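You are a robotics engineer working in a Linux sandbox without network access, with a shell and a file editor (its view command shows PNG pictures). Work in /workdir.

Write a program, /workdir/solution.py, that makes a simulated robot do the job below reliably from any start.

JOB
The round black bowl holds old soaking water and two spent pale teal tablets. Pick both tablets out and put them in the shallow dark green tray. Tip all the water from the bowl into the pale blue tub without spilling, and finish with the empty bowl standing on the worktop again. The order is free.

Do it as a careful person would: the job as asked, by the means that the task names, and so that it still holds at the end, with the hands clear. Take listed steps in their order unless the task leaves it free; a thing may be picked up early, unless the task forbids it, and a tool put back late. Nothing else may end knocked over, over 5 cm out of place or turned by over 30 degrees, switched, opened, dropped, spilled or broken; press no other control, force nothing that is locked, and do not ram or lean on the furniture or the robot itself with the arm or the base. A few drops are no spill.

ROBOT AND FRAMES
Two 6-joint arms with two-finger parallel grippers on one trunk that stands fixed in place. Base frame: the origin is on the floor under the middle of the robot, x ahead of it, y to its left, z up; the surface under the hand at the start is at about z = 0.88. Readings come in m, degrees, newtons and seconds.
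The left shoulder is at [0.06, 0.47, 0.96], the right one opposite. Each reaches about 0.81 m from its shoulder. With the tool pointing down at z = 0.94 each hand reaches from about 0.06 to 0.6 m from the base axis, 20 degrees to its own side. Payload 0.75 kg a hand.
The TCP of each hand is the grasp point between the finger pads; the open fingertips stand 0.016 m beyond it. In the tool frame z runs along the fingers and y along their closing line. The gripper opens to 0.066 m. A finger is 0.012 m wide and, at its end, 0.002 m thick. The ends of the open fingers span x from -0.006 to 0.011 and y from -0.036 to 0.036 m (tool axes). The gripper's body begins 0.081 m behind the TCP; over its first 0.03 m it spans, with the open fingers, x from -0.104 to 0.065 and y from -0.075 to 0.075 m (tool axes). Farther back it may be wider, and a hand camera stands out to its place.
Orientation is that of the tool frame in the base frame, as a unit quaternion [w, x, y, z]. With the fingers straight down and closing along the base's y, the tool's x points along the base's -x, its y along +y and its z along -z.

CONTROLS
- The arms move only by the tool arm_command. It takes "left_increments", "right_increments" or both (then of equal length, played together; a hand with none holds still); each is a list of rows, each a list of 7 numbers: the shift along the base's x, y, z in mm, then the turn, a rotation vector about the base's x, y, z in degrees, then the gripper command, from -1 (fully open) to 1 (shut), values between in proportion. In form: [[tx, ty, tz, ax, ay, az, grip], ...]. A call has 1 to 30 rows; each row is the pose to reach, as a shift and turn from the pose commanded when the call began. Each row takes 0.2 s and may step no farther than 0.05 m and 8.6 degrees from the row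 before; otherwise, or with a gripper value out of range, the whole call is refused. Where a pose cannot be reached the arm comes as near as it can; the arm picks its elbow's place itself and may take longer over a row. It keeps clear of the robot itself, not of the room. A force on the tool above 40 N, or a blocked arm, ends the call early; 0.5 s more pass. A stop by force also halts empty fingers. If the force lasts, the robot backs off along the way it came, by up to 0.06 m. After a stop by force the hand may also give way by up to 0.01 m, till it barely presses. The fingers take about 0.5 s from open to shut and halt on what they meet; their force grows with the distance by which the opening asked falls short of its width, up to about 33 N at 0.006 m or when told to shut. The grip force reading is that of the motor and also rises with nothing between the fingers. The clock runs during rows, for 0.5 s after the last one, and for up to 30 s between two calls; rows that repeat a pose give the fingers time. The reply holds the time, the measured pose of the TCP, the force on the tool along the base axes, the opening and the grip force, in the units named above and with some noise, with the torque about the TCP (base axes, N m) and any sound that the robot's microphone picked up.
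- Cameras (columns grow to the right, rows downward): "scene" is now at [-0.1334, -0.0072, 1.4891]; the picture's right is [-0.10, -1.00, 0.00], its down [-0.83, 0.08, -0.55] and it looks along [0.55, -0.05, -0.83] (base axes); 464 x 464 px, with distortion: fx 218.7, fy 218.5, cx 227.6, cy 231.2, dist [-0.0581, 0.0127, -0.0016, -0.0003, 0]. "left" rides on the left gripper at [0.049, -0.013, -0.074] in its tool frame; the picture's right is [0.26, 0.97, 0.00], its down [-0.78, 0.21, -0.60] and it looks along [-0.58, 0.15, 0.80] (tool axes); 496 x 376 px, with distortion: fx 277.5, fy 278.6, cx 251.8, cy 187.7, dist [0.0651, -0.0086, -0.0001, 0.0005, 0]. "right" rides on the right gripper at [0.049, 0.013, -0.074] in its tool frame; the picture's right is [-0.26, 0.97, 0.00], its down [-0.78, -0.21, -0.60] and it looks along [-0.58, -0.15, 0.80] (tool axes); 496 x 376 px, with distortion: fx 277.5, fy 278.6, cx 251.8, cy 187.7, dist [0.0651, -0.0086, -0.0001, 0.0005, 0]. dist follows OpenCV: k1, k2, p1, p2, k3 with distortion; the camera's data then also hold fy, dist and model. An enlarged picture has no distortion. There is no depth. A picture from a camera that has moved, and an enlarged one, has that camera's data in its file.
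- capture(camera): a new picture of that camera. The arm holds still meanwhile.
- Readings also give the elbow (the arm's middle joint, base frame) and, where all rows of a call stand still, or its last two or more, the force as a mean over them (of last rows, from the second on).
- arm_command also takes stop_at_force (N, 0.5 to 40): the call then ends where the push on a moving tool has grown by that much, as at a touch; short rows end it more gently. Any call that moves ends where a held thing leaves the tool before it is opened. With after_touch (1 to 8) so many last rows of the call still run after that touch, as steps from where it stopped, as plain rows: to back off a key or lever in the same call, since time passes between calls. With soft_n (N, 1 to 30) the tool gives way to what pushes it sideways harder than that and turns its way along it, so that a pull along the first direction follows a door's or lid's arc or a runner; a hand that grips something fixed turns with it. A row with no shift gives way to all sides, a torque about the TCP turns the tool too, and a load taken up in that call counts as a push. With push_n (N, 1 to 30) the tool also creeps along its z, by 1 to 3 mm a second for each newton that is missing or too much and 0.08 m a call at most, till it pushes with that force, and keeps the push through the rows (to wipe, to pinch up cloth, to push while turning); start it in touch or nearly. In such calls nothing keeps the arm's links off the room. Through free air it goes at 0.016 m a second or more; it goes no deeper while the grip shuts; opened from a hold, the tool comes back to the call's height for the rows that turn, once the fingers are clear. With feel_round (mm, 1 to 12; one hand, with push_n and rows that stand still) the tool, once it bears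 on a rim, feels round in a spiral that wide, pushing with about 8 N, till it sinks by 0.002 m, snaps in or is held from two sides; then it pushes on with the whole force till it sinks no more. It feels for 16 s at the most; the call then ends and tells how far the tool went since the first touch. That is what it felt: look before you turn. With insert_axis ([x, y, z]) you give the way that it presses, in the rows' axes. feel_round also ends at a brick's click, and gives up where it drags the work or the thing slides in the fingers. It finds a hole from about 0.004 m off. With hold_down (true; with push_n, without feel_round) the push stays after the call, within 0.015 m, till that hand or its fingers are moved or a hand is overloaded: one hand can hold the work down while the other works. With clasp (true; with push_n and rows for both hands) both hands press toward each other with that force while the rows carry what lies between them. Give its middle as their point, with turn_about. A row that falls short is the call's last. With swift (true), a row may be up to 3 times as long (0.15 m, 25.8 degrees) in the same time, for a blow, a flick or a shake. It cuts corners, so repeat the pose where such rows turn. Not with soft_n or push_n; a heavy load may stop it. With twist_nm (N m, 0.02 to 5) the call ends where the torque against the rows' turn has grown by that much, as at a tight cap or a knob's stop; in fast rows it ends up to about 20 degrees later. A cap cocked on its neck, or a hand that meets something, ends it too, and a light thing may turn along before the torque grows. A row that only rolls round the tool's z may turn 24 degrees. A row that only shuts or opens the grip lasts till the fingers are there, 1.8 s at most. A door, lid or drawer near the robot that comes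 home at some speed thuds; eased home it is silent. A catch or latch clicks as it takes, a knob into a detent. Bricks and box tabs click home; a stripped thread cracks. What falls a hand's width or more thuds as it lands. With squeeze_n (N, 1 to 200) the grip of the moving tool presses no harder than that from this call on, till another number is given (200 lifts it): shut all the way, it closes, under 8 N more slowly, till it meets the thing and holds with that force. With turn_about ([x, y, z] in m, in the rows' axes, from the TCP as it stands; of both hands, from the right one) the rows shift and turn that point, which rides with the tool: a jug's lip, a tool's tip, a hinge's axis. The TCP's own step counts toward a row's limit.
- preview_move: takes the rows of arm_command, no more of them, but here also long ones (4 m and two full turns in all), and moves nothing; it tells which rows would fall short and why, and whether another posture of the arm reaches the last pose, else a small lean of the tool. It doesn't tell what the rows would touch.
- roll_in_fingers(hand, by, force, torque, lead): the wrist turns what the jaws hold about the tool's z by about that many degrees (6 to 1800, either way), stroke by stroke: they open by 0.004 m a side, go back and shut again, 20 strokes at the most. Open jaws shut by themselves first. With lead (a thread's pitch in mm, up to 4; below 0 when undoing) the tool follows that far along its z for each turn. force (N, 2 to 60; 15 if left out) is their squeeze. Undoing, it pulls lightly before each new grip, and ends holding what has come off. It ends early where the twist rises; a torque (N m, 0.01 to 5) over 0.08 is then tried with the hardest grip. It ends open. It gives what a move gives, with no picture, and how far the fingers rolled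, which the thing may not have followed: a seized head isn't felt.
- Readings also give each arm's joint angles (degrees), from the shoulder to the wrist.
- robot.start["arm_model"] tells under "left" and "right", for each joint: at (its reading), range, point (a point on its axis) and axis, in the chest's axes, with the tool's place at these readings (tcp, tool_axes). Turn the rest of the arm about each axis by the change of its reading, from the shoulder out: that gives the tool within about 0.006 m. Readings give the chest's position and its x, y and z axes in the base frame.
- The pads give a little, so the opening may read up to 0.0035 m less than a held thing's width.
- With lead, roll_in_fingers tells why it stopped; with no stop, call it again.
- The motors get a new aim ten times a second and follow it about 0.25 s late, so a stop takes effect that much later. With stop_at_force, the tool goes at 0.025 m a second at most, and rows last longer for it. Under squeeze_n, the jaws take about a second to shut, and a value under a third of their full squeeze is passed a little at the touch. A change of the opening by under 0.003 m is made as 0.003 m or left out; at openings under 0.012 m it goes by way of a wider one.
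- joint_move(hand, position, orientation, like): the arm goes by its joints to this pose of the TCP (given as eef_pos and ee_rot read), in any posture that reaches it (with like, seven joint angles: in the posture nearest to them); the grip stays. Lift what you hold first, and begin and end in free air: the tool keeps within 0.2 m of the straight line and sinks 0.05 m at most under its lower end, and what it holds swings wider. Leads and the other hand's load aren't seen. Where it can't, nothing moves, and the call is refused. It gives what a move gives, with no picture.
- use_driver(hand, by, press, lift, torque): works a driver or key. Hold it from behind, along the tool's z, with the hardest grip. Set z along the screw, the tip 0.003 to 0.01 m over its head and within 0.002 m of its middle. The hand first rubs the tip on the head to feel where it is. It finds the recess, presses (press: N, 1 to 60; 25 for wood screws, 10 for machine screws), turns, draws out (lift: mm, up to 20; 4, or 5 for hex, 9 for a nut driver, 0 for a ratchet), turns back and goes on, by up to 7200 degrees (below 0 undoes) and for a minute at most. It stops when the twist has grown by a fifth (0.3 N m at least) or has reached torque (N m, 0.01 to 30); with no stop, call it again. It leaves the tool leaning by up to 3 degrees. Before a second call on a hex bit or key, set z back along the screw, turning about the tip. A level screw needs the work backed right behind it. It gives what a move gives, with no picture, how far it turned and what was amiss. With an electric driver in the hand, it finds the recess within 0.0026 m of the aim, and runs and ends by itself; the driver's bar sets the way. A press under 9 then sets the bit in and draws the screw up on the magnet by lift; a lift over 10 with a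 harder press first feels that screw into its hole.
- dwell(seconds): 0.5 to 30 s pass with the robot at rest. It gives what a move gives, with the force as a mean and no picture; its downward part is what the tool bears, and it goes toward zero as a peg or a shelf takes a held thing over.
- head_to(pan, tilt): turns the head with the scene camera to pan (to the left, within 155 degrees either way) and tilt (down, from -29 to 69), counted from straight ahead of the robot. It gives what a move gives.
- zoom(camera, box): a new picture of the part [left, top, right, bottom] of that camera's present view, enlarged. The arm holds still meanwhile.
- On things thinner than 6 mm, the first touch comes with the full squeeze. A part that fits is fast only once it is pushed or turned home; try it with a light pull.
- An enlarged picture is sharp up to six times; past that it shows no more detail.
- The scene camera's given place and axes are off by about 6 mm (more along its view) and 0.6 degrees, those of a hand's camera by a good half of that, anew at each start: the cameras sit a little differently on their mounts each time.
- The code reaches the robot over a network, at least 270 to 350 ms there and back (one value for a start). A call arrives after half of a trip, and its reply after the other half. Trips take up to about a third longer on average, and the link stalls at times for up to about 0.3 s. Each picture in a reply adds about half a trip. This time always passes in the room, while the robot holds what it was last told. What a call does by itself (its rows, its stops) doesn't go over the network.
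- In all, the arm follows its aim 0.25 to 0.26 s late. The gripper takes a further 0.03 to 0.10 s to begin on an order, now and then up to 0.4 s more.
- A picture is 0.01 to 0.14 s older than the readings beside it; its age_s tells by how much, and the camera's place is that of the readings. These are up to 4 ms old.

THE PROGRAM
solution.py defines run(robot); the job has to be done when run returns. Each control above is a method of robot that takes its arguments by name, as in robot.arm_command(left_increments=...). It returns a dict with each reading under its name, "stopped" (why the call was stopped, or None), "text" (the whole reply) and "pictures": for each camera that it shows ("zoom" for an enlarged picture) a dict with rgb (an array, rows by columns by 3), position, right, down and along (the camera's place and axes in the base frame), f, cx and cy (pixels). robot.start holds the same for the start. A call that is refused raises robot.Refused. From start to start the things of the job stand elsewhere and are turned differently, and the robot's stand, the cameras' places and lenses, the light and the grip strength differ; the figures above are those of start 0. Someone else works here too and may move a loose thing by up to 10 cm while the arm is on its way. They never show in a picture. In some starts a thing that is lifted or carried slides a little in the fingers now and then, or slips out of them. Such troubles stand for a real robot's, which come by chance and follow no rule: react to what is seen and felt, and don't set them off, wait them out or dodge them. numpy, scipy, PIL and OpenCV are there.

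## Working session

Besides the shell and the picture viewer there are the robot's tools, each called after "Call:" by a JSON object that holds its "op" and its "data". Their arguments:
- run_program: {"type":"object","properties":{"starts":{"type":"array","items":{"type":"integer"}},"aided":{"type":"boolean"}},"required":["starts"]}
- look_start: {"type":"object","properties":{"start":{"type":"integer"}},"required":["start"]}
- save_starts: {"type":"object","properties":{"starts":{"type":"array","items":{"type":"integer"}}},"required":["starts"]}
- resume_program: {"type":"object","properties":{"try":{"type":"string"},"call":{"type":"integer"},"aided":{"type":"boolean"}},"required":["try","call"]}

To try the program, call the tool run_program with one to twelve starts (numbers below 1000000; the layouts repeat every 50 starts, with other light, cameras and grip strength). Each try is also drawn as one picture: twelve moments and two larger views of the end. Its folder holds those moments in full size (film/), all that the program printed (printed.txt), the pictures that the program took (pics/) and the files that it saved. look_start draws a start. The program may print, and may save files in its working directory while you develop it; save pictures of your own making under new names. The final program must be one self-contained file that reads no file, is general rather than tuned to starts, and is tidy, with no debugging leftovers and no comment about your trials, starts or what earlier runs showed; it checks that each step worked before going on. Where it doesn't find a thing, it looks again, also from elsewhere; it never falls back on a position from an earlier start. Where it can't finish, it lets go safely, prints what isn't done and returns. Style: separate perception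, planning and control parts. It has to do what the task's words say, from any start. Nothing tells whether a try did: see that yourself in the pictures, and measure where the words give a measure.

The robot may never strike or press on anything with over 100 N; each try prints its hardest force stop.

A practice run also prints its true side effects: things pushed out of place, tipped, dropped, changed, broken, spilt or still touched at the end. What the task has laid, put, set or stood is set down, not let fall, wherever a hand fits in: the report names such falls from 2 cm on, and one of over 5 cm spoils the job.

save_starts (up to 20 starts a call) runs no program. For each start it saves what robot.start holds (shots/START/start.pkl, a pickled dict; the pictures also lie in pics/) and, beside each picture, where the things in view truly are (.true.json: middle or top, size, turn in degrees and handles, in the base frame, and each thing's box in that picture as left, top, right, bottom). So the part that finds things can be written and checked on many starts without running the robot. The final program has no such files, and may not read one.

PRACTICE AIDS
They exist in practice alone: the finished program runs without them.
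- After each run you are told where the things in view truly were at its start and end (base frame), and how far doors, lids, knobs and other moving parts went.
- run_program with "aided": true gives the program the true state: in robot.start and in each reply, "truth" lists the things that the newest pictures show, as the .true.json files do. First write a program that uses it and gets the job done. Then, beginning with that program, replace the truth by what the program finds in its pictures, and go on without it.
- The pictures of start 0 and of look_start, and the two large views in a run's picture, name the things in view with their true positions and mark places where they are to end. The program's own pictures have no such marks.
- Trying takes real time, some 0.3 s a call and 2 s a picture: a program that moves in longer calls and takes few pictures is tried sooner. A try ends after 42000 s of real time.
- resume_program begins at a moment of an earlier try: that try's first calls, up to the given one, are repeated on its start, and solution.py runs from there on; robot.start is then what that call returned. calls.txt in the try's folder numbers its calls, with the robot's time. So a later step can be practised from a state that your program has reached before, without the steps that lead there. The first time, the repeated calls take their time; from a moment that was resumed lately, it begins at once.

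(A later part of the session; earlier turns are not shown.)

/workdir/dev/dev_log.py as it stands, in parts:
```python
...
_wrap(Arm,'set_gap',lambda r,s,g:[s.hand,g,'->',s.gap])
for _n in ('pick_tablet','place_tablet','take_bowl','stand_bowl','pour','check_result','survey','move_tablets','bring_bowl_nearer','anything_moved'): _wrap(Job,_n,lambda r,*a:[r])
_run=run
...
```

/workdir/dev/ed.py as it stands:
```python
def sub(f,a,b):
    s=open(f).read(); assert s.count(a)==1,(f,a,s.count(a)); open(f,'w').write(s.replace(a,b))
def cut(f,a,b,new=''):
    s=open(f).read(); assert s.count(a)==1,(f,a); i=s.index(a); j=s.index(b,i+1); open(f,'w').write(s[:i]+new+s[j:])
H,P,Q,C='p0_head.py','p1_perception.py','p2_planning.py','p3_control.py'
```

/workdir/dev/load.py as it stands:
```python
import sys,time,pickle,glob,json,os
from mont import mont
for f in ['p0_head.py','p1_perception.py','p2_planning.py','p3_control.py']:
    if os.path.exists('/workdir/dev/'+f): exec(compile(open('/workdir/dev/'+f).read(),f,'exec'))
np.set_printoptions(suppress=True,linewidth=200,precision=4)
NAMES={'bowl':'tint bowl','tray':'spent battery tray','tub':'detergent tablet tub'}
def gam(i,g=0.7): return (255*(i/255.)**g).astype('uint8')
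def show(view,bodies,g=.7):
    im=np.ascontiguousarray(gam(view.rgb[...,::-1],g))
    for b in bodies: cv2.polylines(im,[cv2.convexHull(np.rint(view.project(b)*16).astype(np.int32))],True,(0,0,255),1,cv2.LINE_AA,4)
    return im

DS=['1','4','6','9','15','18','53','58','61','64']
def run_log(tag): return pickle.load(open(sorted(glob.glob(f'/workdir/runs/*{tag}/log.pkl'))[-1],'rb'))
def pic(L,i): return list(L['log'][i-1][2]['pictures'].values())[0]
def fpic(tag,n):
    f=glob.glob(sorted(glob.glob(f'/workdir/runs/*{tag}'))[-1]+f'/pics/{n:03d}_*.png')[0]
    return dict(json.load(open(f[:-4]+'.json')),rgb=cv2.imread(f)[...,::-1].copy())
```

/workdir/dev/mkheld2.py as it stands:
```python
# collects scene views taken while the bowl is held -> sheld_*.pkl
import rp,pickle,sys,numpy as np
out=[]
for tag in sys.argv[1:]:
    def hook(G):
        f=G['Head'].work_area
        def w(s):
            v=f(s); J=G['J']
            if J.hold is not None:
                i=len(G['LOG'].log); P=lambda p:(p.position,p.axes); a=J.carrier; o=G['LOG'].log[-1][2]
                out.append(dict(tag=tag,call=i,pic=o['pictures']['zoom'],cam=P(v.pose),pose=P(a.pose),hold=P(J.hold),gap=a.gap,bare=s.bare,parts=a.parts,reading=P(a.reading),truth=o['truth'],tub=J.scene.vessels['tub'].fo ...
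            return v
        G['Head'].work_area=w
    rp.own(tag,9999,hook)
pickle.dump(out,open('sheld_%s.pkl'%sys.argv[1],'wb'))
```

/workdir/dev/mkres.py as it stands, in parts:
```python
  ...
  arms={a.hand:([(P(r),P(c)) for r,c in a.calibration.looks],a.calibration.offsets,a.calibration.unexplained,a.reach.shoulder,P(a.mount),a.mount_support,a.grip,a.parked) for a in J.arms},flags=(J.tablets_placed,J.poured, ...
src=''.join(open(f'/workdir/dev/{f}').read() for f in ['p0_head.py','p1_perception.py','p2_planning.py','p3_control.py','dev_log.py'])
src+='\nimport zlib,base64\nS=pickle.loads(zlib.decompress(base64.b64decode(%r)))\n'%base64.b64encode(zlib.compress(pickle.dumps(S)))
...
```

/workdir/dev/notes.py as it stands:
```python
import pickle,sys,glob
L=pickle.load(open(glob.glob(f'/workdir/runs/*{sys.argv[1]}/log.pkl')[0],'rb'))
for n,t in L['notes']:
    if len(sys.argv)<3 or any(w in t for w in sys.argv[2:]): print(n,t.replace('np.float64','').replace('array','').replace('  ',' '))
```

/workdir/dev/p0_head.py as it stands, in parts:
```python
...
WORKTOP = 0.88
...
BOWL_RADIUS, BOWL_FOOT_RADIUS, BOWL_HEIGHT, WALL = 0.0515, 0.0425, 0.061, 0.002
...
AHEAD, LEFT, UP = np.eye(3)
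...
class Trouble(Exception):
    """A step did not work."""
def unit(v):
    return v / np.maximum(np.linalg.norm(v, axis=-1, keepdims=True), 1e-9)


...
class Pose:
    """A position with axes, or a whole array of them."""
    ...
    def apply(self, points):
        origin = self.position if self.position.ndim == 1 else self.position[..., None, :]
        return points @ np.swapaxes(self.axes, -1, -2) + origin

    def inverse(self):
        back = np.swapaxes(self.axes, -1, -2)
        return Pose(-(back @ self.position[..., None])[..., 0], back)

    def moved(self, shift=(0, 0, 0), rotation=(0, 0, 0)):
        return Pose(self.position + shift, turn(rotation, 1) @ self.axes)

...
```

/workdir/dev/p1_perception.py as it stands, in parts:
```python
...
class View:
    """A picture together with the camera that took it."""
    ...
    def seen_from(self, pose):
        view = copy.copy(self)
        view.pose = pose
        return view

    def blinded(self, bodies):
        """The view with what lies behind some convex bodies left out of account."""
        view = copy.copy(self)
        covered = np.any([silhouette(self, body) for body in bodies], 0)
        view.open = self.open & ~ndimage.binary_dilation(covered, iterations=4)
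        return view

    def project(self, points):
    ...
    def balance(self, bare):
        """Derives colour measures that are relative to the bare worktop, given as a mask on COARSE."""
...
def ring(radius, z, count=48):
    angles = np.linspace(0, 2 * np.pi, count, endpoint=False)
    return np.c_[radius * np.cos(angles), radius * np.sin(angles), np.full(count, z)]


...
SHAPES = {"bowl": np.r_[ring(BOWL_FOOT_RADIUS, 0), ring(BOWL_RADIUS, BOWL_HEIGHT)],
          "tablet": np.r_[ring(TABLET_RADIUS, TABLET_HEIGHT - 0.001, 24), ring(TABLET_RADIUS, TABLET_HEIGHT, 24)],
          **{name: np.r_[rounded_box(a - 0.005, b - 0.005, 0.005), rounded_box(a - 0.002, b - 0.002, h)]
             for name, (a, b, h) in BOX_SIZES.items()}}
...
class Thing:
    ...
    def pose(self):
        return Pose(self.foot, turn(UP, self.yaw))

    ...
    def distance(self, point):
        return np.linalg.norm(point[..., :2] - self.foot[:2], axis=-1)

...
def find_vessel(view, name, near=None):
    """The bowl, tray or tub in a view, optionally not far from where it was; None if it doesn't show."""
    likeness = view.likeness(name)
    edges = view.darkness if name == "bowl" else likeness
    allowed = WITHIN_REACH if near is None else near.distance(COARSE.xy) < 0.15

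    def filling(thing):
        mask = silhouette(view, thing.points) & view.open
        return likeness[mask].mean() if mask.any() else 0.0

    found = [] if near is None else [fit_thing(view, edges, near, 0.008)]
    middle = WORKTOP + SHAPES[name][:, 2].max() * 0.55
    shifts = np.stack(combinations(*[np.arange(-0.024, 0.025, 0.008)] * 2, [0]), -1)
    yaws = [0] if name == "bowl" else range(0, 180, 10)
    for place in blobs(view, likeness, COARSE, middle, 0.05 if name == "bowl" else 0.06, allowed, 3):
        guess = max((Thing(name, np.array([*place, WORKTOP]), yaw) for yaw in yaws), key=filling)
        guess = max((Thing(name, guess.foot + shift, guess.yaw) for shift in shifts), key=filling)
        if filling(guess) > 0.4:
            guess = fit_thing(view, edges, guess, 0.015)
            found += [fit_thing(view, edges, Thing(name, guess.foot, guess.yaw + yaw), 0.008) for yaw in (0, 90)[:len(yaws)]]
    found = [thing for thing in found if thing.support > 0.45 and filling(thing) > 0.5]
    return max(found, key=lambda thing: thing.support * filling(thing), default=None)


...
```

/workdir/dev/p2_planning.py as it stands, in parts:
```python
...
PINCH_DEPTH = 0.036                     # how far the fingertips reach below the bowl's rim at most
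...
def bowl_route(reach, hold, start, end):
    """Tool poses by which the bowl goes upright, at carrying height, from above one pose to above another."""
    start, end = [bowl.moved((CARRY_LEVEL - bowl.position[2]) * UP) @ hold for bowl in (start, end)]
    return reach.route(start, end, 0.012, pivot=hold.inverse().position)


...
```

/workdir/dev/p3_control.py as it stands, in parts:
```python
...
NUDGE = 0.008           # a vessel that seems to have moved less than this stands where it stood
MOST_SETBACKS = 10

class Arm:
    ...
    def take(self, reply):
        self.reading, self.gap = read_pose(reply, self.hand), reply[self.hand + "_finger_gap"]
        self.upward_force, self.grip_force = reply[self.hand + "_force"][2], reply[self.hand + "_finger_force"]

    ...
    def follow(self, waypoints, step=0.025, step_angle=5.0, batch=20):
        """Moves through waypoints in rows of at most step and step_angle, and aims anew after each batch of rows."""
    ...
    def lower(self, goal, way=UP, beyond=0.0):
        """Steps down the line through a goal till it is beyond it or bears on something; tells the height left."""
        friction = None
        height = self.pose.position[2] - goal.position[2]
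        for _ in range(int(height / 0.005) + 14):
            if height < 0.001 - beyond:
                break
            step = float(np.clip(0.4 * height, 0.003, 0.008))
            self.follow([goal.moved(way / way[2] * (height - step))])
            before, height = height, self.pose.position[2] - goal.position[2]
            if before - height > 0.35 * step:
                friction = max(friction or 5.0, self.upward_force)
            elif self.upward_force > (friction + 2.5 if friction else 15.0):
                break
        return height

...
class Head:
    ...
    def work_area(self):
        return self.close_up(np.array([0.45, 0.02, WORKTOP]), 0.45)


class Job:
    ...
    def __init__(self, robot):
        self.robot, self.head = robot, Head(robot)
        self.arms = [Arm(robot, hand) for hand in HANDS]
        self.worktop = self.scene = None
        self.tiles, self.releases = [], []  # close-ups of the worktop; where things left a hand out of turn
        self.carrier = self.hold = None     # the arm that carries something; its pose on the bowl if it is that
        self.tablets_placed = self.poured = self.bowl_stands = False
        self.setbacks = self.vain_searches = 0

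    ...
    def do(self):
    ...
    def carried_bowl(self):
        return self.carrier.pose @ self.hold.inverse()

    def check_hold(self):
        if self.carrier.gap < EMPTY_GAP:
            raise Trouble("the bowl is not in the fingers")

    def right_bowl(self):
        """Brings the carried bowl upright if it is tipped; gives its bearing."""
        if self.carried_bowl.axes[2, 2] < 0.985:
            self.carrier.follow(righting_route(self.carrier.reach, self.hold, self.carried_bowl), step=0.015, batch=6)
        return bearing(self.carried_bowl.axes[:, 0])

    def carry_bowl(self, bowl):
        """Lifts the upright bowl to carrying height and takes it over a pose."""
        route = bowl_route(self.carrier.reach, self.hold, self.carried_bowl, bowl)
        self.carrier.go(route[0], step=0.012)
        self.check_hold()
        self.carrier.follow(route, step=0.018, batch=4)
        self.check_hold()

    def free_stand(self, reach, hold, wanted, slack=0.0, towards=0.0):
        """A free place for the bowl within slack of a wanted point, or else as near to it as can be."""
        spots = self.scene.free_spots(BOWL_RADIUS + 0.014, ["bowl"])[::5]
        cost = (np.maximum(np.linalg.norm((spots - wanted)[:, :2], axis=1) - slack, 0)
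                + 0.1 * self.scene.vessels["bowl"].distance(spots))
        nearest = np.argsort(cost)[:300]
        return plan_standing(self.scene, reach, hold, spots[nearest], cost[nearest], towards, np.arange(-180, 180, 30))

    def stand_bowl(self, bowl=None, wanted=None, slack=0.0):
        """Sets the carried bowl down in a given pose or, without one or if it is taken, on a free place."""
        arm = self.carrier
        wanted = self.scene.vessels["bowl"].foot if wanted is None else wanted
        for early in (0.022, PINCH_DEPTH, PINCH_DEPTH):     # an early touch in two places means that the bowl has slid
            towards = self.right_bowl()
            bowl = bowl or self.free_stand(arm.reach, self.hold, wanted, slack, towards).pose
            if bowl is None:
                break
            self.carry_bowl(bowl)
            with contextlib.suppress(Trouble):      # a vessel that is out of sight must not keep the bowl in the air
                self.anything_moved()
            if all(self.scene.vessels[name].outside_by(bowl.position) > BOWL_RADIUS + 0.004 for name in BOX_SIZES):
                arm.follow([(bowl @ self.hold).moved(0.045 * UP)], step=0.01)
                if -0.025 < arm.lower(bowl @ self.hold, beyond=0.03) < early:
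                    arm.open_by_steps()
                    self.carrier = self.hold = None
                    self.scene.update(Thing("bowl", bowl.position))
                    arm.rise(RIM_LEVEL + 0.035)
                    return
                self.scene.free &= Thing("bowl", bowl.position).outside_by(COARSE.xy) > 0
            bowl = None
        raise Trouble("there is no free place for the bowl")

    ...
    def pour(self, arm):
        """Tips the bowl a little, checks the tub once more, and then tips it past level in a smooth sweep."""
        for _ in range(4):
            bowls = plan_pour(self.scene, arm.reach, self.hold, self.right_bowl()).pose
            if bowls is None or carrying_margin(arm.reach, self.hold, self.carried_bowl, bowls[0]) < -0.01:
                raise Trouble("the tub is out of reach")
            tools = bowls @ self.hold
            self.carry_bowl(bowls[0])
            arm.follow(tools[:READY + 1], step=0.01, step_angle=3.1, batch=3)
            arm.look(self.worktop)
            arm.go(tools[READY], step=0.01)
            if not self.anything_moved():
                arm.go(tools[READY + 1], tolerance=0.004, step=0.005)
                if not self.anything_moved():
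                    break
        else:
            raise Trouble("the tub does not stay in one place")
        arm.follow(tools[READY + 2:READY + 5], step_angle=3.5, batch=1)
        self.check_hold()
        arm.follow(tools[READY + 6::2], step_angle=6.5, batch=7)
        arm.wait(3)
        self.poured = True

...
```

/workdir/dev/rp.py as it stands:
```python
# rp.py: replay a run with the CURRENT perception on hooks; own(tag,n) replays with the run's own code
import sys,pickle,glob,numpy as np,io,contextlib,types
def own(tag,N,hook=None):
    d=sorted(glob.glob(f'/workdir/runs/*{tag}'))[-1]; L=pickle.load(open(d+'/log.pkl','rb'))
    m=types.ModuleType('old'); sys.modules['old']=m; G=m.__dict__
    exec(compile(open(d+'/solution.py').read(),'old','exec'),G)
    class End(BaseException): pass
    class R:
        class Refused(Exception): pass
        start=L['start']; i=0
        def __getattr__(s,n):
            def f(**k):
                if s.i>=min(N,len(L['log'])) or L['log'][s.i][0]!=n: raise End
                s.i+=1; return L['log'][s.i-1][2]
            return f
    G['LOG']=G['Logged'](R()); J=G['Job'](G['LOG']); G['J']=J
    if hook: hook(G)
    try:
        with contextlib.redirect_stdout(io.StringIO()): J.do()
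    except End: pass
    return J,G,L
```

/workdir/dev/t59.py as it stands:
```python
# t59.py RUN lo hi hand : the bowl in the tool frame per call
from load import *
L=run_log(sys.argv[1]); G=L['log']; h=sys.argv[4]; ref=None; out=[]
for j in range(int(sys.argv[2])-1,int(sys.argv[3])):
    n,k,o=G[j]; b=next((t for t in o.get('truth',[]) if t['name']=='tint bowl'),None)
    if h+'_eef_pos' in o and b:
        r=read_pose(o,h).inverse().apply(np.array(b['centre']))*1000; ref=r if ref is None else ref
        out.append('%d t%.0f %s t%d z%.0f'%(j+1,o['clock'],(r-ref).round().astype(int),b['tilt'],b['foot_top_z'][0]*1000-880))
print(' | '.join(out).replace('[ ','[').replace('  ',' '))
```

View /workdir/dev/v.png

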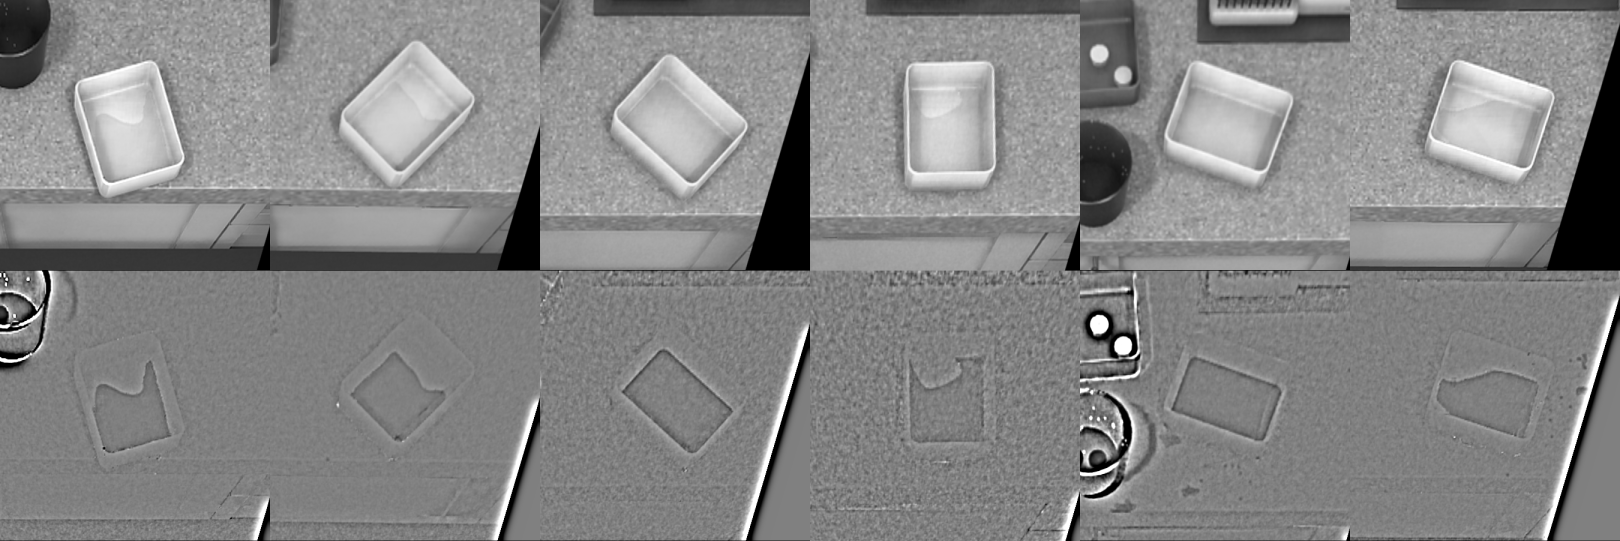

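```bash
cd /workdir/dev; python - <<'E'
from load import *
L=run_log('033_start53'); G=L['log']; h='right'
for j in range(199,214):
    n,k,o=G[j]; b=next((t for t in o.get('truth',[]) if t['name']=='tint bowl'),None)
    if 'clock' in o: print(j+1,n,len(k.get(h+'_increments',[])),np.round(k.get(h+'_increments',[[0]])[-1],1),o['clock'],o[h+'_eef_pos'],o[h+'_finger_gap'],o[h+'_finger_force'],o[h+'_force'],b and (b['centre'],b['tilt']),[l for l in o['text'].split('\n') if 'sound' in l or 'thud' in l])
E
python t59.py 033_start53 258 320 right | cut -c1-1500
```

```text
200 arm_command 2 [ 0.3  0.4  6.1  0.6 -0.2  0.   0.2] 336.6 [0.3176, 0.0281, 0.9191] 0.0264 0.1 [-4.2, -8.3, -7.6] ([0.293, 0.071, 0.91], 0) []
201 arm_command 2 [-0.6  0.   4.   0.3 -0.1 -0.1  0.2] 337.8 [0.3186, 0.0289, 0.9192] 0.0264 0.0 [9.1, 17.1, -1.5] ([0.293, 0.071, 0.91], 0) []
202 arm_command 4 [ 0.  -0.   0.  -0.  -0.   0.   0.6] 339.6 [0.3181, 0.0283, 0.9198] 0.0135 0.1 [1.1, 3.2, -6.5] ([0.293, 0.071, 0.91], 0) []
203 arm_command 4 [ 0.  -0.   0.  -0.  -0.   0.   0.7] 341.2 [0.3187, 0.0282, 0.9204] 0.0089 0.1 [5.4, 9.7, -2.9] ([0.293, 0.071, 0.91], 0) []
204 arm_command 4 [ 0.  -0.   0.  -0.  -0.   0.   0.8] 342.8 [0.3182, 0.029, 0.9204] 0.0056 0.4 [11.3, 25.3, -0.4] ([0.293, 0.071, 0.91], 0) []
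205 arm_command 4 [ 0.  -0.   0.  -0.  -0.   0.   0.9] 344.4 [0.3183, 0.0286, 0.9208] 0.0046 7.8 [1.6, 4.6, 0.0] ([0.295, 0.073, 0.91], 0) []
206 arm_command 4 [ 0. -0.  0. -0. -0.  0.  1.] 346.2 [0.318, 0.0286, 0.9215] 0.0043 25.3 [0.6, 2.1, 0.6] ([0.295, 0.073, 0.911], 1) []
207 dwell 0 [0] 362.0 [0.3188, 0.0286, 0.9247] 0.0043 24.9 [2.6, 3.9, -2.3] ([0.296, 0.073, 0.915], 1) []
208 arm_command 8 [ 0.3 -0.4 73.1  0.1 -0.1 -1.8  1. ] 365.0 [0.3202, 0.0308, 0.9932] 0.0 19.9 [-3.2, -5.3, -2.9] ([0.298, 0.056, 0.91], 0) []
209 arm_command 4 [ 0.  -0.   0.   0.  -0.  -0.   0.2] 366.8 [0.32, 0.0308, 0.993] 0.0261 0.1 [4.1, 9.3, 4.5] ([0.298, 0.056, 0.91], 0) []
210 arm_command 21 [  -4.3 -182.3   66.9    1.6   -0.2  -76.    -1. ] 371.8 [0.3178, -0.1478, 1.0576] 0.066 0.0 [7.0, 11.7, 0.9] ([0.298, 0.056, 0.91], 0) []
211 arm_command 21 [  0.2 -98.6  33.8   7.5  -4.8 -80.3  -1. ] 376.9 [0.319, -0.2478, 1.0965] 0.066 0.0 [4.3, 4.7, -2.0] ([0.298, 0.056, 0.91], 0) []
212 arm_command 13 [ -14.3 -215.5   64.9    7.5   -3.4  -48.3   -1. ] 380.3 [0.3066, -0.4646, 1.1622] 0.066 0.0 [1.0, 1.4, -7.9] ([0.298, 0.056, 0.91], 0) []
213 head_to 0 [0] 381.6 [0.3066, -0.4647, 1.1627] 0.066 0.0 [1.8, 1.3, -7.1] ([0.298, 0.056, 0.91], 0) []
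258 t470 [0 0 0] t3 z0 | 259 t472 [-2 -1 0] t2 z66 | 260 t473 [-2 -1 0] t2 z67 | 261 t475 [-2 0 1] t3 z77 | 262 t477 [-4 4 2] t3 z77 | 263 t479 [-4 6 3] t3 z76 | 264 t480 [-3 10 5] t3 z76 | 265 t482 [-2 13 5] t3 z75 | 266 t484 [2 15 7] t4 z79 | 267 t486 [4 16 8] t3 z72 | 268 t488 [9 16 8] t3 z73 | 269 t490 [11 14 9] t3 z71 | 270 t491 [13 12 9] t3 z73 | 271 t493 [15 10 9] t3 z72 | 272 t495 [15 7 8] t3 z73 | 273 t497 [15 6 7] t3 z73 | 274 t499 [14 3 6] t3 z73 | 275 t500 [15 3 6] t2 z60 | 276 t502 [14 3 5] t3 z59 | 277 t503 [14 3 5] t8 z57 | 278 t505 [13 4 4] t12 z55 | 279 t507 [12 3 3] t17 z52 | 280 t508 [12 5 1] t23 z33 | 281 t510 [12 6 1] t28 z49 | 283 t512 [12 6 1] t28 z44 | 285 t515 [10 7 0] t31 z10 | 287 t517 [9 8 6] t36 z1 | 288 t518 [8 8 6] t39 z-2 | 289 t519 [7 9 6] t42 z-5 | 290 t522 [-13 12  1] t85 z4 | 291 t524 [-25 15  0] t113 z46 | 292 t527 [-25 15  0] t113 z45 | 293 t530 [-19 13  0] t89 z30 | 294 t532 [-10 12  2] t69 z52 | 295 t534 [3 10 5] t45 z51 | 296 t536 [7 6 10] t23 z56 | 297 t538 [8 4 11] t8 z52 | 298 t540 [10 4 13] t5 z62 | 299 t542 [10 3 13] t5 z61 | 300 t543 [10 6 14] t5 z58 | 301 t545 [10 8 15] t5 z59 | 302 t547 [9 11 15] t5 z60 | 303 t549 [8 13 15] t6 z59 | 304 t551 [5 15 15] t6 z59 | 305 t552 [3 17 15] t6 z59 | 306 t554 [-1 17 14] t6 z60 | 307 t556 [-4 16 13] t7 z66 | 308 t558 [-6 14 13] t6 z59 | 309 t560 [-8 12 12] t6 z59 | 310 t561 [-9 8 10] t6 z59 | 311 t563 [-9 4 9] t5 z59 | 312 t565 [-9 1 14] t4 z57 | 313 t567 [-8 -1 14] t4 z54 | 315 t569 [-7 -1 
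```

```bash
cd /workdir/dev; cat > ../solution.py <<'E'
def run(robot):
    for i in range(14):
        t=robot.arm_command(right_increments=[[0,0,6,0,0,0,1]]*2)
        b=next(x for x in t['truth'] if x['name']=='tint bowl')
        print(t['clock'],t['right_eef_pos'][2],t['right_finger_gap'],t['right_finger_force'],b['centre'],b['tilt'],(t['stopped'] or '')[:60])
        if t['stopped']: break
E
```

```text
(no output)
```

Call:
{"op": "resume_program", "data": {"try": "033_start53", "call": 207, "aided": true}}

```text
start 53: the program ran to its end; ended at 379 s after 14 calls; force stops 0; side effects: tint bowl is still touched; picture: runs/034_start53/film.png
truly, at the start (base frame, m): cleaning tablet middle [0.303, 0.084, 0.888], turned 86.0 degrees; spent battery tray middle [0.472, 0.053, 0.895], turned -86.0 degrees; cleaning tablet middle [0.301, 0.052, 0.888], turned 86.0 degrees; tint bowl middle [0.302, 0.068, 0.91], turned 86.0 degrees; detergent tablet tub middle [0.375, -0.116, 0.897], turned -110.0 degrees; brush cup middle [0.398, -0.58, 0.928], turned 0.0 degrees; powder brush middle [0.37, -0.7, 0.888], turned 0.0 degrees; comb middle [0.533, -0.5, 0.883], turned -90.0 degrees; powder brush middle [0.37, -0.735, 0.888], turned 0.0 degrees; press-on nail holder middle [0.528, 0.23, 0.894], turned -90.0 degrees; nail lamp start button middle [0.543, 0.365, 0.968], slid to -0.0 (shut 0.0, open 0.003); press-on nail holder middle [0.583, 0.23, 0.894], turned -90.0 degrees; heat mat middle [0.548, -0.23, 0.881], turned -90.0 degrees; wig stand middle [0.728, -0.4, 1.048], turned -90.0 degrees; heated hair brush middle [0.548, -0.23, 0.901], turned -90.0 degrees
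truly, at the end (base frame, m): cleaning tablet middle [0.48, 0.051, 0.887], turned 42.0 degrees; spent battery tray middle [0.474, 0.055, 0.895], turned -86.0 degrees; cleaning tablet middle [0.452, 0.019, 0.887], turned 67.0 degrees; tint bowl middle [0.292, 0.074, 0.991], turned 92.0 degrees; detergent tablet tub middle [0.375, -0.116, 0.897], turned -110.0 degrees; press-on nail holder middle [0.528, 0.23, 0.894], turned -90.0 degrees; nail lamp start button middle [0.543, 0.365, 0.968], slid to -0.0 (shut 0.0, open 0.003); nail polish cap middle [0.546, 0.565, 0.936], turned -63.0 degrees; press-on nail holder middle [0.583, 0.23, 0.894], turned -90.0 degrees; heated hair brush middle [0.548, -0.23, 0.901], turned -90.0 degrees; powder compact lid middle [0.653, -0.02, 0.895], turned to -0.0 degrees (shut 0.0, open 125.0); powder compact middle [0.653, -0.02, 0.885], turned -82.0 degrees; nail polish cap middle [0.558, 0.61, 0.936], turned -72.0 degrees; nail polish bottle middle [0.546, 0.565, 0.905], turned -63.0 degrees; heat mat middle [0.548, -0.23, 0.881], turned -90.0 degrees; nail polish cap middle [0.546, 0.655, 0.936], turned -81.0 degrees
truly, parts that move: nail lamp start button slides from 0 (shut) to 3 (open) mm: -0 at the start, -0 to -0 on the way, -0 at the end; wax warmer dial turns from 0 (shut) to 240 (open) degrees: 0 at the start, 0 to 0 on the way, 0 at the end; make-up mirror switch slides from 0 (shut) to 13 (open) mm: 0 at the start, 0 to 0 on the way, 0 at the end; powder compact lid turns from 0 (shut) to 125 (open) degrees: -0 at the start, -0 to -0 on the way, -0 at the end; make-up mirror head turns from 0 (shut) to 30 (open) degrees: 0 at the start, 0 to 0 on the way, 0 at the end
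363.2 0.9265 0.0043 25.2 [0.295, 0.071, 0.916] 0 
364.4 0.9324 0.0043 24.8 [0.295, 0.072, 0.922] 0 
365.6 0.9357 0.0043 24.9 [0.295, 0.072, 0.925] 1 
366.8 0.943 0.0043 25.3 [0.295, 0.073, 0.932] 0 
368.2 0.9493 0.004 25.6 [0.292, 0.072, 0.932] 4 
369.4 0.9542 0.004 24.7 [0.292, 0.072, 0.937] 4 
370.6 0.9596 0.004 25.4 [0.292, 0.072, 0.943] 4 
371.8 0.9657 0.004 24.7 [0.292, 0.072, 0.949] 4 
373.0 0.9703 0.004 24.8 [0.292, 0.072, 0.954] 4 
374.2 0.9773 0.0036 24.6 [0.292, 0.073, 0.96] 4 
375.5 0.9844 0.0036 25.2 [0.292, 0.073, 0.968] 4 
376.6 0.9924 0.0036 25.3 [0.293, 0.073, 0.976] 4 
377.9 0.9993 0.0036 25.2 [0.292, 0.073, 0.983] 4 
379.1 1.0077 0.0036 24.9 [0.292, 0.073, 0.991] 4
```

```bash
cd /workdir/dev; cat > ../solution.py <<'E'
def run(robot):
    for i in range(2):
        t=robot.arm_command(right_increments=[[0,0,73*(k+1)/18*(1-i),0,0,0,1] for k in range(18)])
        b=next(x for x in t['truth'] if x['name']=='tint bowl')
        print(t['clock'],t['right_eef_pos'][2],t['right_finger_gap'],t['right_finger_force'],b['centre'],b['tilt'],(t['stopped'] or '')[:80])
        if t['stopped']: break
E
```

```text
(no output)
```

Call:
{"op": "resume_program", "data": {"try": "033_start53", "call": 207, "aided": true}}

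```text
start 53: the program ran to its end; ended at 371 s after 2 calls; force stops 0; side effects: tint bowl is still touched; picture: runs/035_start53/film.png
truly, at the start (base frame, m): cleaning tablet middle [0.303, 0.084, 0.888], turned 86.0 degrees; spent battery tray middle [0.472, 0.053, 0.895], turned -86.0 degrees; cleaning tablet middle [0.301, 0.052, 0.888], turned 86.0 degrees; tint bowl middle [0.302, 0.068, 0.91], turned 86.0 degrees; detergent tablet tub middle [0.375, -0.116, 0.897], turned -110.0 degrees; brush cup middle [0.398, -0.58, 0.928], turned 0.0 degrees; powder brush middle [0.37, -0.7, 0.888], turned 0.0 degrees; comb middle [0.533, -0.5, 0.883], turned -90.0 degrees; powder brush middle [0.37, -0.735, 0.888], turned 0.0 degrees; press-on nail holder middle [0.528, 0.23, 0.894], turned -90.0 degrees; nail lamp start button middle [0.543, 0.365, 0.968], slid to -0.0 (shut 0.0, open 0.003); press-on nail holder middle [0.583, 0.23, 0.894], turned -90.0 degrees; heat mat middle [0.548, -0.23, 0.881], turned -90.0 degrees; wig stand middle [0.728, -0.4, 1.048], turned -90.0 degrees; heated hair brush middle [0.548, -0.23, 0.901], turned -90.0 degrees
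truly, at the end (base frame, m): spent battery tray middle [0.474, 0.055, 0.895], turned -86.0 degrees; tint bowl middle [0.295, 0.071, 0.94], turned 96.0 degrees; detergent tablet tub middle [0.375, -0.116, 0.897], turned -110.0 degrees; press-on nail holder middle [0.528, 0.23, 0.894], turned -90.0 degrees; nail lamp start button middle [0.543, 0.365, 0.968], slid to -0.0 (shut 0.0, open 0.003); nail polish cap middle [0.546, 0.565, 0.936], turned -63.0 degrees; press-on nail holder middle [0.583, 0.23, 0.894], turned -90.0 degrees; nail polish cap middle [0.558, 0.61, 0.936], turned -72.0 degrees; heat mat middle [0.548, -0.23, 0.881], turned -90.0 degrees; nail polish bottle middle [0.546, 0.565, 0.905], turned -63.0 degrees; nail polish cap middle [0.546, 0.655, 0.936], turned -81.0 degrees; nail lamp middle [0.573, 0.41, 0.922], turned -90.0 degrees; nail polish bottle middle [0.558, 0.61, 0.905], turned -72.0 degrees; nail polish bottle middle [0.546, 0.655, 0.905], turned -81.0 degrees; nail polish cap middle [0.558, 0.7, 0.936], turned -90.0 degrees; nail polish bottle middle [0.558, 0.7, 0.905], turned -90.0 degrees
truly, parts that move: nail lamp start button slides from 0 (shut) to 3 (open) mm: -0 at the start, -0 to -0 on the way, -0 at the end; powder compact lid turns from 0 (shut) to 125 (open) degrees: -0 at the start, -0 to -0 on the way, -0 at the end
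366.4 0.9897 0.0023 25.2 [0.295, 0.07, 0.938] 11 
370.8 0.9922 0.0023 25.2 [0.295, 0.071, 0.94] 12
```

```bash
cd /workdir/dev
cat > mkheld3.py <<'E'
# hand views taken while the bowl is held -> hheld.pkl
import rp,pickle,sys,numpy as np
out=[]
for tag in sys.argv[2:]:
    def hook(G):
        f=G['Arm'].look
        def w(s,wt):
            v=f(s,wt); J=G['J']
            if J.hold is not None:
                P=lambda p:(p.position,p.axes); o=G['LOG'].log[-1][2]
                out.append(dict(tag=tag,call=len(G['LOG'].log),pic=o['pictures'][s.hand],pose=P(s.pose),mount=P(s.mount),hold=P(J.hold),gap=s.gap,bare=wt.bare,truth=o['truth'],tub=J.scene.vessels['tub'].foot))
            return v
        G['Arm'].look=w
    rp.own(tag,9999,hook)
pickle.dump(out,open('hheld_%s.pkl'%sys.argv[1],'wb'))
E
python mkheld3.py a 033_start{15,18,51} & python mkheld3.py b 033_start{52,53,66} & python mkheld3.py c 031_start{17,19,50} & python mkheld3.py d 029_start{60,14,54} & wait
cat > t67.py <<'E'
from load import *
D=[d for f in sorted(glob.glob('hheld_*.pkl')) for d in pickle.load(open(f,'rb'))]; ims=[]
for d in D[:12]:
    tool,hold,mount=Pose(*d['pose']),Pose(*d['hold']),Pose(*d['mount']); v=View(d['pic']).seen_from(tool@mount).balance(d['bare']); b=tool@hold.inverse()
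    im=show(v,[])
    for s,c in ((0,(0,0,255)),(.02,(0,255,255))):
        cv2.polylines(im,[np.rint(v.project(b.apply(ring(BOWL_RADIUS,BOWL_HEIGHT-s)))).astype(np.int32)],True,c,2)
    ims.append(cv2.putText(cv2.resize(im,None,fx=.66,fy=.66),d['tag'],(3,14),0,.5,(0,255,0)))
cv2.imwrite('v.png',np.vstack([np.hstack(ims[i:i+4]) for i in (0,4,8)]))
E
python t67.py
```

```text
(no output)
```

View /workdir/dev/v.png

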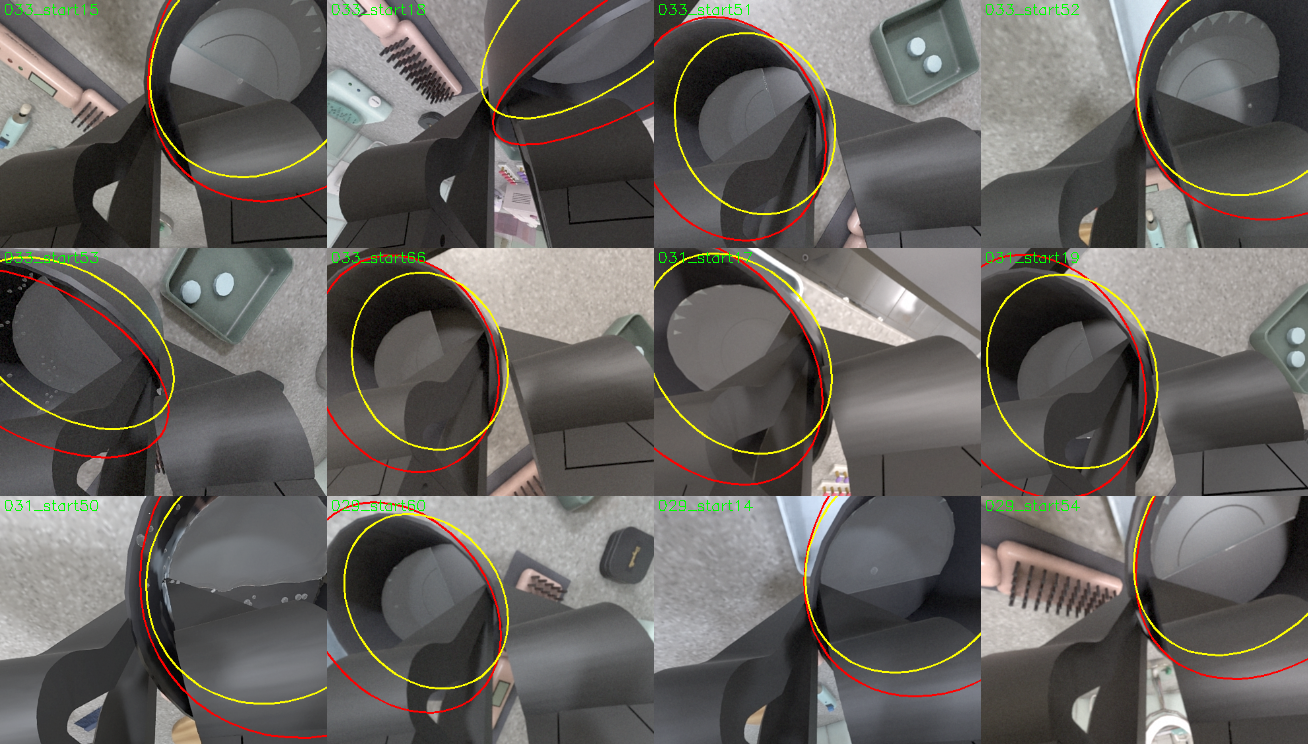

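```bash
cd /workdir/dev; python mkheld2.py 033_start{15,18,51} & python mkheld2.py 033_start{52,53,66} & python mkheld2.py 031_start{17,19,50,60} & wait
python - <<'E'
from ed import *
sub(P,'''    middle = WORKTOP + SHAPES[name][:, 2].max() * 0.55
''','''    level = WORKTOP if near is None else near.foot[2]
    middle = level + SHAPES[name][:, 2].max() * 0.55
''')
sub(P,'np.array([*place, WORKTOP]), yaw) for yaw in yaws','np.array([*place, level]), yaw) for yaw in yaws')
E
cat > t68.py <<'E'
from load import *
D=[d for f in sorted(glob.glob('sheld_*.pkl')) for d in pickle.load(open(f,'rb'))]; R=[]; ims=[]
for d in D:
    tool,hold=Pose(*d['pose']),Pose(*d['hold']); bowl=tool@hold.inverse()
    if bowl.axes[2,2]<.98: continue
    v=View(d['pic']).seen_from(Pose(*d['cam'])).balance(d['bare']).blinded(d['parts']); T={t['name']:t for t in d['truth']}
    r=[]; to=unit((v.pose.position-bowl.position)*[1,1,0])
    for s in (0,.02,.04):
        e=Thing('bowl',bowl.position+s*UP); f=find_vessel(v,'bowl',e)
        r.append('   --   ' if f is None else '%3.0f s%.2f'%((f.foot-e.foot)@to*1000,f.support))
    print(d['tag'].replace('_start','/').ljust(7),'t%2d'%T['tint bowl']['tilt'],'true %3.0f'%((bowl.apply(.03*UP)[2]-T['tint bowl']['centre'][2])*1000),'|',*r)
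    im=show(v,[bowl.apply(SHAPES['bowl'])]); im[~v.open]=im[~v.open]//2+np.uint8([60,0,0]); x,y=v.project(bowl.apply(.02*UP)).astype(int); im=cv2.copyMakeBorder(im,70,70,70,70,0)[y:y+140,x:x+140]
    ims.append(cv2.putText(cv2.resize(im,None,fx=1.2,fy=1.2),d['tag'].replace('_start','/'),(3,14),0,.45,(255,255,255)))
ims+=[0*ims[0]]*(-len(ims)%7); cv2.imwrite('v.png',np.vstack([np.hstack(ims[i:i+7]) for i in range(0,len(ims),7)]))
E
python t68.py
```

```text
025/4   t 1 true  -1 |  -6 s0.95  14 s0.97  33 s0.96
025/4   t 7 true  -4 |  -3 s0.79  16 s0.78  32 s0.67
025/5   t 5 true  -6 |  -1 s0.47    --       --   
025/6   t 1 true  -4 |  -7 s1.00  10 s1.00  27 s1.00
025/8   t 6 true -12 | -11 s0.62   5 s0.62  21 s0.64
025/9   t 1 true  -3 |   1 s0.99  17 s0.99  34 s0.99
025/10  t 7 true   0 |    --       --       --   
029/54  t 1 true  -2 | -11 s0.99   8 s0.99  28 s0.99
029/54  t 7 true -10 |  -7 s0.77  12 s0.76  32 s0.78
029/60  t 0 true  14 |    --       --       --   
029/60  t 6 true  22 |  18 s0.90  36 s0.89  49 s0.66
029/11  t10 true  -7 |  -5 s0.67  11 s0.54  29 s0.47
029/12  t 1 true  -1 |   1 s0.96  18 s0.96  36 s0.96
029/13  t 5 true  -7 |  -6 s1.00  10 s1.00  27 s1.00
029/13  t 9 true  -6 |  -3 s0.84  14 s0.80  30 s0.83
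029/14  t21 true   1 |   1 s0.58  16 s0.62    --   
031/17  t 6 true -10 |    --       --       --   
031/19  t 4 true  -4 |   3 s0.83  20 s0.83  38 s0.83
031/50  t 9 true  -6 |  -1 s0.66  17 s0.68  35 s0.57
031/60  t 6 true  -8 |    --       --       --   
033/15  t 5 true  -7 |  -5 s0.59  14 s0.57    --   
033/18  t10 true -11 | -12 s0.76   5 s0.74  22 s0.74
033/51  t 4 true  -5 |  -2 s0.97  14 s0.99  30 s0.98
033/52  t 7 true  -7 |  -6 s0.61  13 s0.57    --   
033/53  t 4 true  16 |  12 s0.99  27 s0.99  -3 s0.55
033/66  t 7 true  -9 |  -7 s0.79  10 s0.81  27 s0.81
```

View /workdir/dev/v.png

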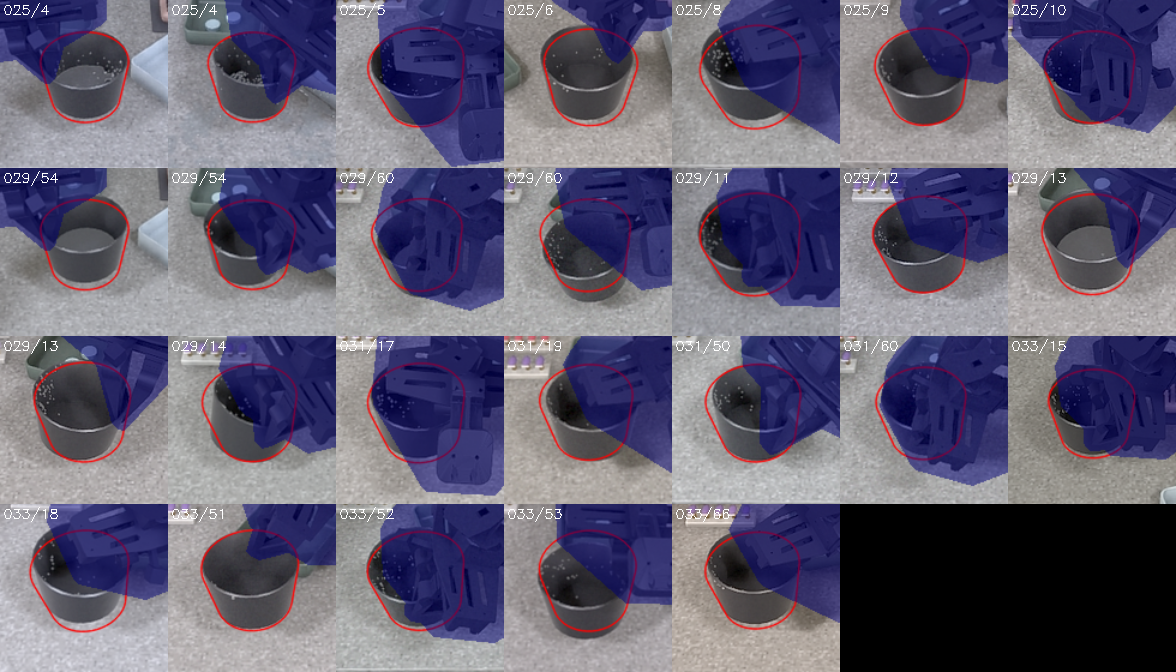

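```bash
cd /workdir/dev; python - <<'E'
from ed import *
sub(C,'''    def right_bowl(self):''','''    def check_seat(self):
        """Looks whether the upright bowl has slid down in the fingers, which makes it seem nearer to the scene camera."""
        self.check_hold()
        expected = Thing("bowl", self.carried_bowl.position)
        seen = find_vessel(self.head.work_area().blinded(self.carrier.parts), "bowl", expected)
        slide = 0.0 if seen is None else expected.distance(self.worktop.eye) - seen.distance(self.worktop.eye)
        if slide > SLIDE and self.regrips < 3:
            self.hold = self.hold.moved(min(slide, PINCH_DEPTH) * UP)
            self.regrips += 1
            raise Trouble("the bowl has slid in the fingers")

    def right_bowl(self):''')
sub(C,'self.setbacks = self.vain_searches = 0','self.setbacks = self.vain_searches = self.regrips = 0')
sub(C,'MOST_SETBACKS = 10','SLIDE = 0.014           # a bowl that has slid farther in the fingers is set down and gripped anew\nMOST_SETBACKS = 10')
cut(C,'    def carry_bowl(self, bowl):','    def free_stand','''    def carry_bowl(self, bowl, check):
        """Lifts the upright bowl to carrying height and takes it over a pose, with a check after each of the two."""
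        route = bowl_route(self.carrier.reach, self.hold, self.carried_bowl, bowl)
        self.carrier.go(route[0], step=0.012)
        check()
        self.carrier.follow(route, step=0.018, batch=4)
        check()

''')
sub(C,'self.carry_bowl(bowl)\n','self.carry_bowl(bowl, self.check_hold)\n')
sub(C,'self.carry_bowl(bowls[0])','self.carry_bowl(bowls[0], self.check_seat)')
sub(C,'''                if -0.025 < arm.lower(bowl @ self.hold, beyond=0.03) < early:''','''                if -0.045 < arm.lower(bowl @ self.hold, beyond=0.05) < early:''')
sub(C,'for _ in range(int(height / 0.005) + 14):','for _ in range(int(height / 0.005 + beyond / 0.002) + 14):')
sub('dev_log.py',"'anything_moved'):","'anything_moved','check_seat'):")
E
cat > s_slid.py <<'E'
def go(J):
    a=J.carrier
    a.take(J.robot.arm_command(right_increments=[[0,0,73*(k+1)/18,0,0,0,1] for k in range(18)]))
    try: J.pour(a); J.stand_bowl()
    except Trouble as e: print('Setback:',e)
    J.do()
E
python mkres.py 033_start53 207 s_slid.py
```

```text
3134220 right {'bowl': (array([0.28828027, 0.06177048, 0.88      ]), np.float64(1.0734112133762708e-05)), 'tray': (array([0.46735422, 0.03998396, 0.88      ]), np.float64(94.06094298888868)), 'tub': (array([ 0.3687219, -0.1280725,  0.88     ]), np.float64(70.27333423705416))}
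```

Call:
{"op": "resume_program", "data": {"try": "033_start53", "call": 207, "aided": true}}

```text
start 53: the program ran to its end; ended at 637 s after 158 calls; force stops 0; side effects: none; picture: runs/036_start53/film.png
truly, at the start (base frame, m): cleaning tablet middle [0.303, 0.084, 0.888], turned 86.0 degrees; spent battery tray middle [0.472, 0.053, 0.895], turned -86.0 degrees; cleaning tablet middle [0.301, 0.052, 0.888], turned 86.0 degrees; tint bowl middle [0.302, 0.068, 0.91], turned 86.0 degrees; detergent tablet tub middle [0.375, -0.116, 0.897], turned -110.0 degrees; brush cup middle [0.398, -0.58, 0.928], turned 0.0 degrees; powder brush middle [0.37, -0.7, 0.888], turned 0.0 degrees; comb middle [0.533, -0.5, 0.883], turned -90.0 degrees; powder brush middle [0.37, -0.735, 0.888], turned 0.0 degrees; press-on nail holder middle [0.528, 0.23, 0.894], turned -90.0 degrees; nail lamp start button middle [0.543, 0.365, 0.968], slid to -0.0 (shut 0.0, open 0.003); press-on nail holder middle [0.583, 0.23, 0.894], turned -90.0 degrees; heat mat middle [0.548, -0.23, 0.881], turned -90.0 degrees; wig stand middle [0.728, -0.4, 1.048], turned -90.0 degrees; heated hair brush middle [0.548, -0.23, 0.901], turned -90.0 degrees
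truly, at the end (base frame, m): cleaning tablet middle [0.48, 0.051, 0.887], turned 42.0 degrees; spent battery tray middle [0.474, 0.055, 0.895], turned -86.0 degrees; cleaning tablet middle [0.452, 0.019, 0.887], turned 67.0 degrees; tint bowl middle [0.313, 0.069, 0.91], turned 63.0 degrees; detergent tablet tub middle [0.375, -0.116, 0.897], turned -110.0 degrees; brush cup middle [0.398, -0.58, 0.928], turned 0.0 degrees; nail lamp start button middle [0.543, 0.365, 0.968], slid to -0.0 (shut 0.0, open 0.003); nail polish cap middle [0.546, 0.565, 0.936], turned -63.0 degrees; comb middle [0.533, -0.5, 0.883], turned -90.0 degrees; powder brush middle [0.37, -0.7, 0.888], turned 0.0 degrees; nail polish cap middle [0.558, 0.61, 0.936], turned -72.0 degrees; nail polish bottle middle [0.546, 0.565, 0.905], turned -63.0 degrees; nail polish cap middle [0.546, 0.655, 0.936], turned -81.0 degrees; nail lamp middle [0.573, 0.41, 0.922], turned -90.0 degrees; powder brush middle [0.37, -0.735, 0.888], turned 0.0 degrees; nail polish bottle middle [0.558, 0.61, 0.905], turned -72.0 degrees
truly, parts that move: nail lamp start button slides from 0 (shut) to 3 (open) mm: -0 at the start, -0 to -0 on the way, -0 at the end; powder compact lid turns from 0 (shut) to 125 (open) degrees: -0 at the start, -0 to -0 on the way, -0 at the end; felt bit turns from 0 (shut) to 360 (open) degrees: -0 at the start, -0 to -0 on the way, -0 at the end; heated hair brush switch slides from 0 (shut) to 13 (open) mm: -0 at the start, -0 to -0 on the way, -0 at the end; brush washer start button slides from 0 (shut) to 3 (open) mm: -0 at the start, -0 to -0 on the way, -0 at the end
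Setback: the bowl has slid in the fingers
Done.
```

```bash
cd /workdir/dev; python notes.py 036_start53 check_seat lower stand_bowl pour find_vessel | head -22 | cut -c1-130; python tr.py 036_start53 1 45 | sed 's/ arm_//g' | cut -c1-1100; python t66.py 036_start53
```

```text
3 find_vessel bowl bowl(0.2652 0.0590 y0 s0.99)
3 check_seat TROUBLE the bowl has slid in the fingers
3 pour TROUBLE the bowl has slid in the fingers
9 find_vessel tray None
9 find_vessel tub tub(0.3695 -0.1275 y73 s0.71)
29 lower right miss [ 0.7 1.3 -1.5] F 19.5 P[0.3009 0.0111 0.95 ] yaw173 lean-10 margin 0.0372
35 stand_bowl None
40 find_vessel bowl bowl(0.3027 0.0589 y-0 s1.00)
42 find_vessel bowl bowl(0.3017 0.0574 y-0 s0.99)
42 find_vessel tray tray(0.4663 0.0409 y94 s1.00)
42 find_vessel tub tub(0.3688 -0.1283 y70 s1.00)
49 find_vessel bowl bowl(0.3032 0.0559 y-0 s0.83)
55 find_vessel bowl bowl(0.3018 0.0574 y-0 s0.99)
55 find_vessel tray None
55 find_vessel tub tub(0.3773 -0.1474 y161 s0.72)
67 lower right miss [-1. -1.2 -4. ] F -3.0 P[0.3198 0.0135 0.92 ] yaw-156 lean-10 margin 0.0416
77 find_vessel bowl bowl(0.3108 0.0588 y-0 s0.87)
77 check_seat None
93 find_vessel bowl bowl(0.2978 -0.1849 y0 s0.97)
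93 check_seat None
103 find_vessel tray tray(0.4663 0.0408 y94 s1.00)
103 find_vessel tub tub(0.3688 -0.1281 y71 s1.00)
1 tray(474 55 895) bowl(291 74 951 t3) tub(375 -116 897) | 2 bowl(290 75 958 t3) | 4 bowl(290 76 1003 t4) | 5 bowl(291 77 987 t3) | 6 bowl(293 78 963 t4) | 7 bowl(308 72 984 t4) | 8 bowl(311 71 985 t4) | 10 bowl(308 70 954 t3) | 11 bowl(307 72 948 t3) | 12 bowl(308 72 945 t3) | 13 bowl(309 71 937 t3) | 14 bowl(309 71 934 t3) | 15 bowl(309 71 927 t3) | 17 bowl(308 69 922 t3) | 18 bowl(310 72 921 t3) | 19 bowl(310 71 916 t3) | 20 bowl(310 71 913 t3) | 22 bowl(310 73 912 t2) | 24 bowl(309 74 910) | 26 bowl(309 72 913 t3) | 28 bowl(308 73 911 t1) | 30 bowl(308 71 910) | 41 zoom tab(480 51 887 t180) tab(452 19 887) | 
036/53 73 r lean -11 gap 3.0 F24 moved 8 t6 carry t [6, 5, 7] max 114 end 10 [ 0 -1  9]
```

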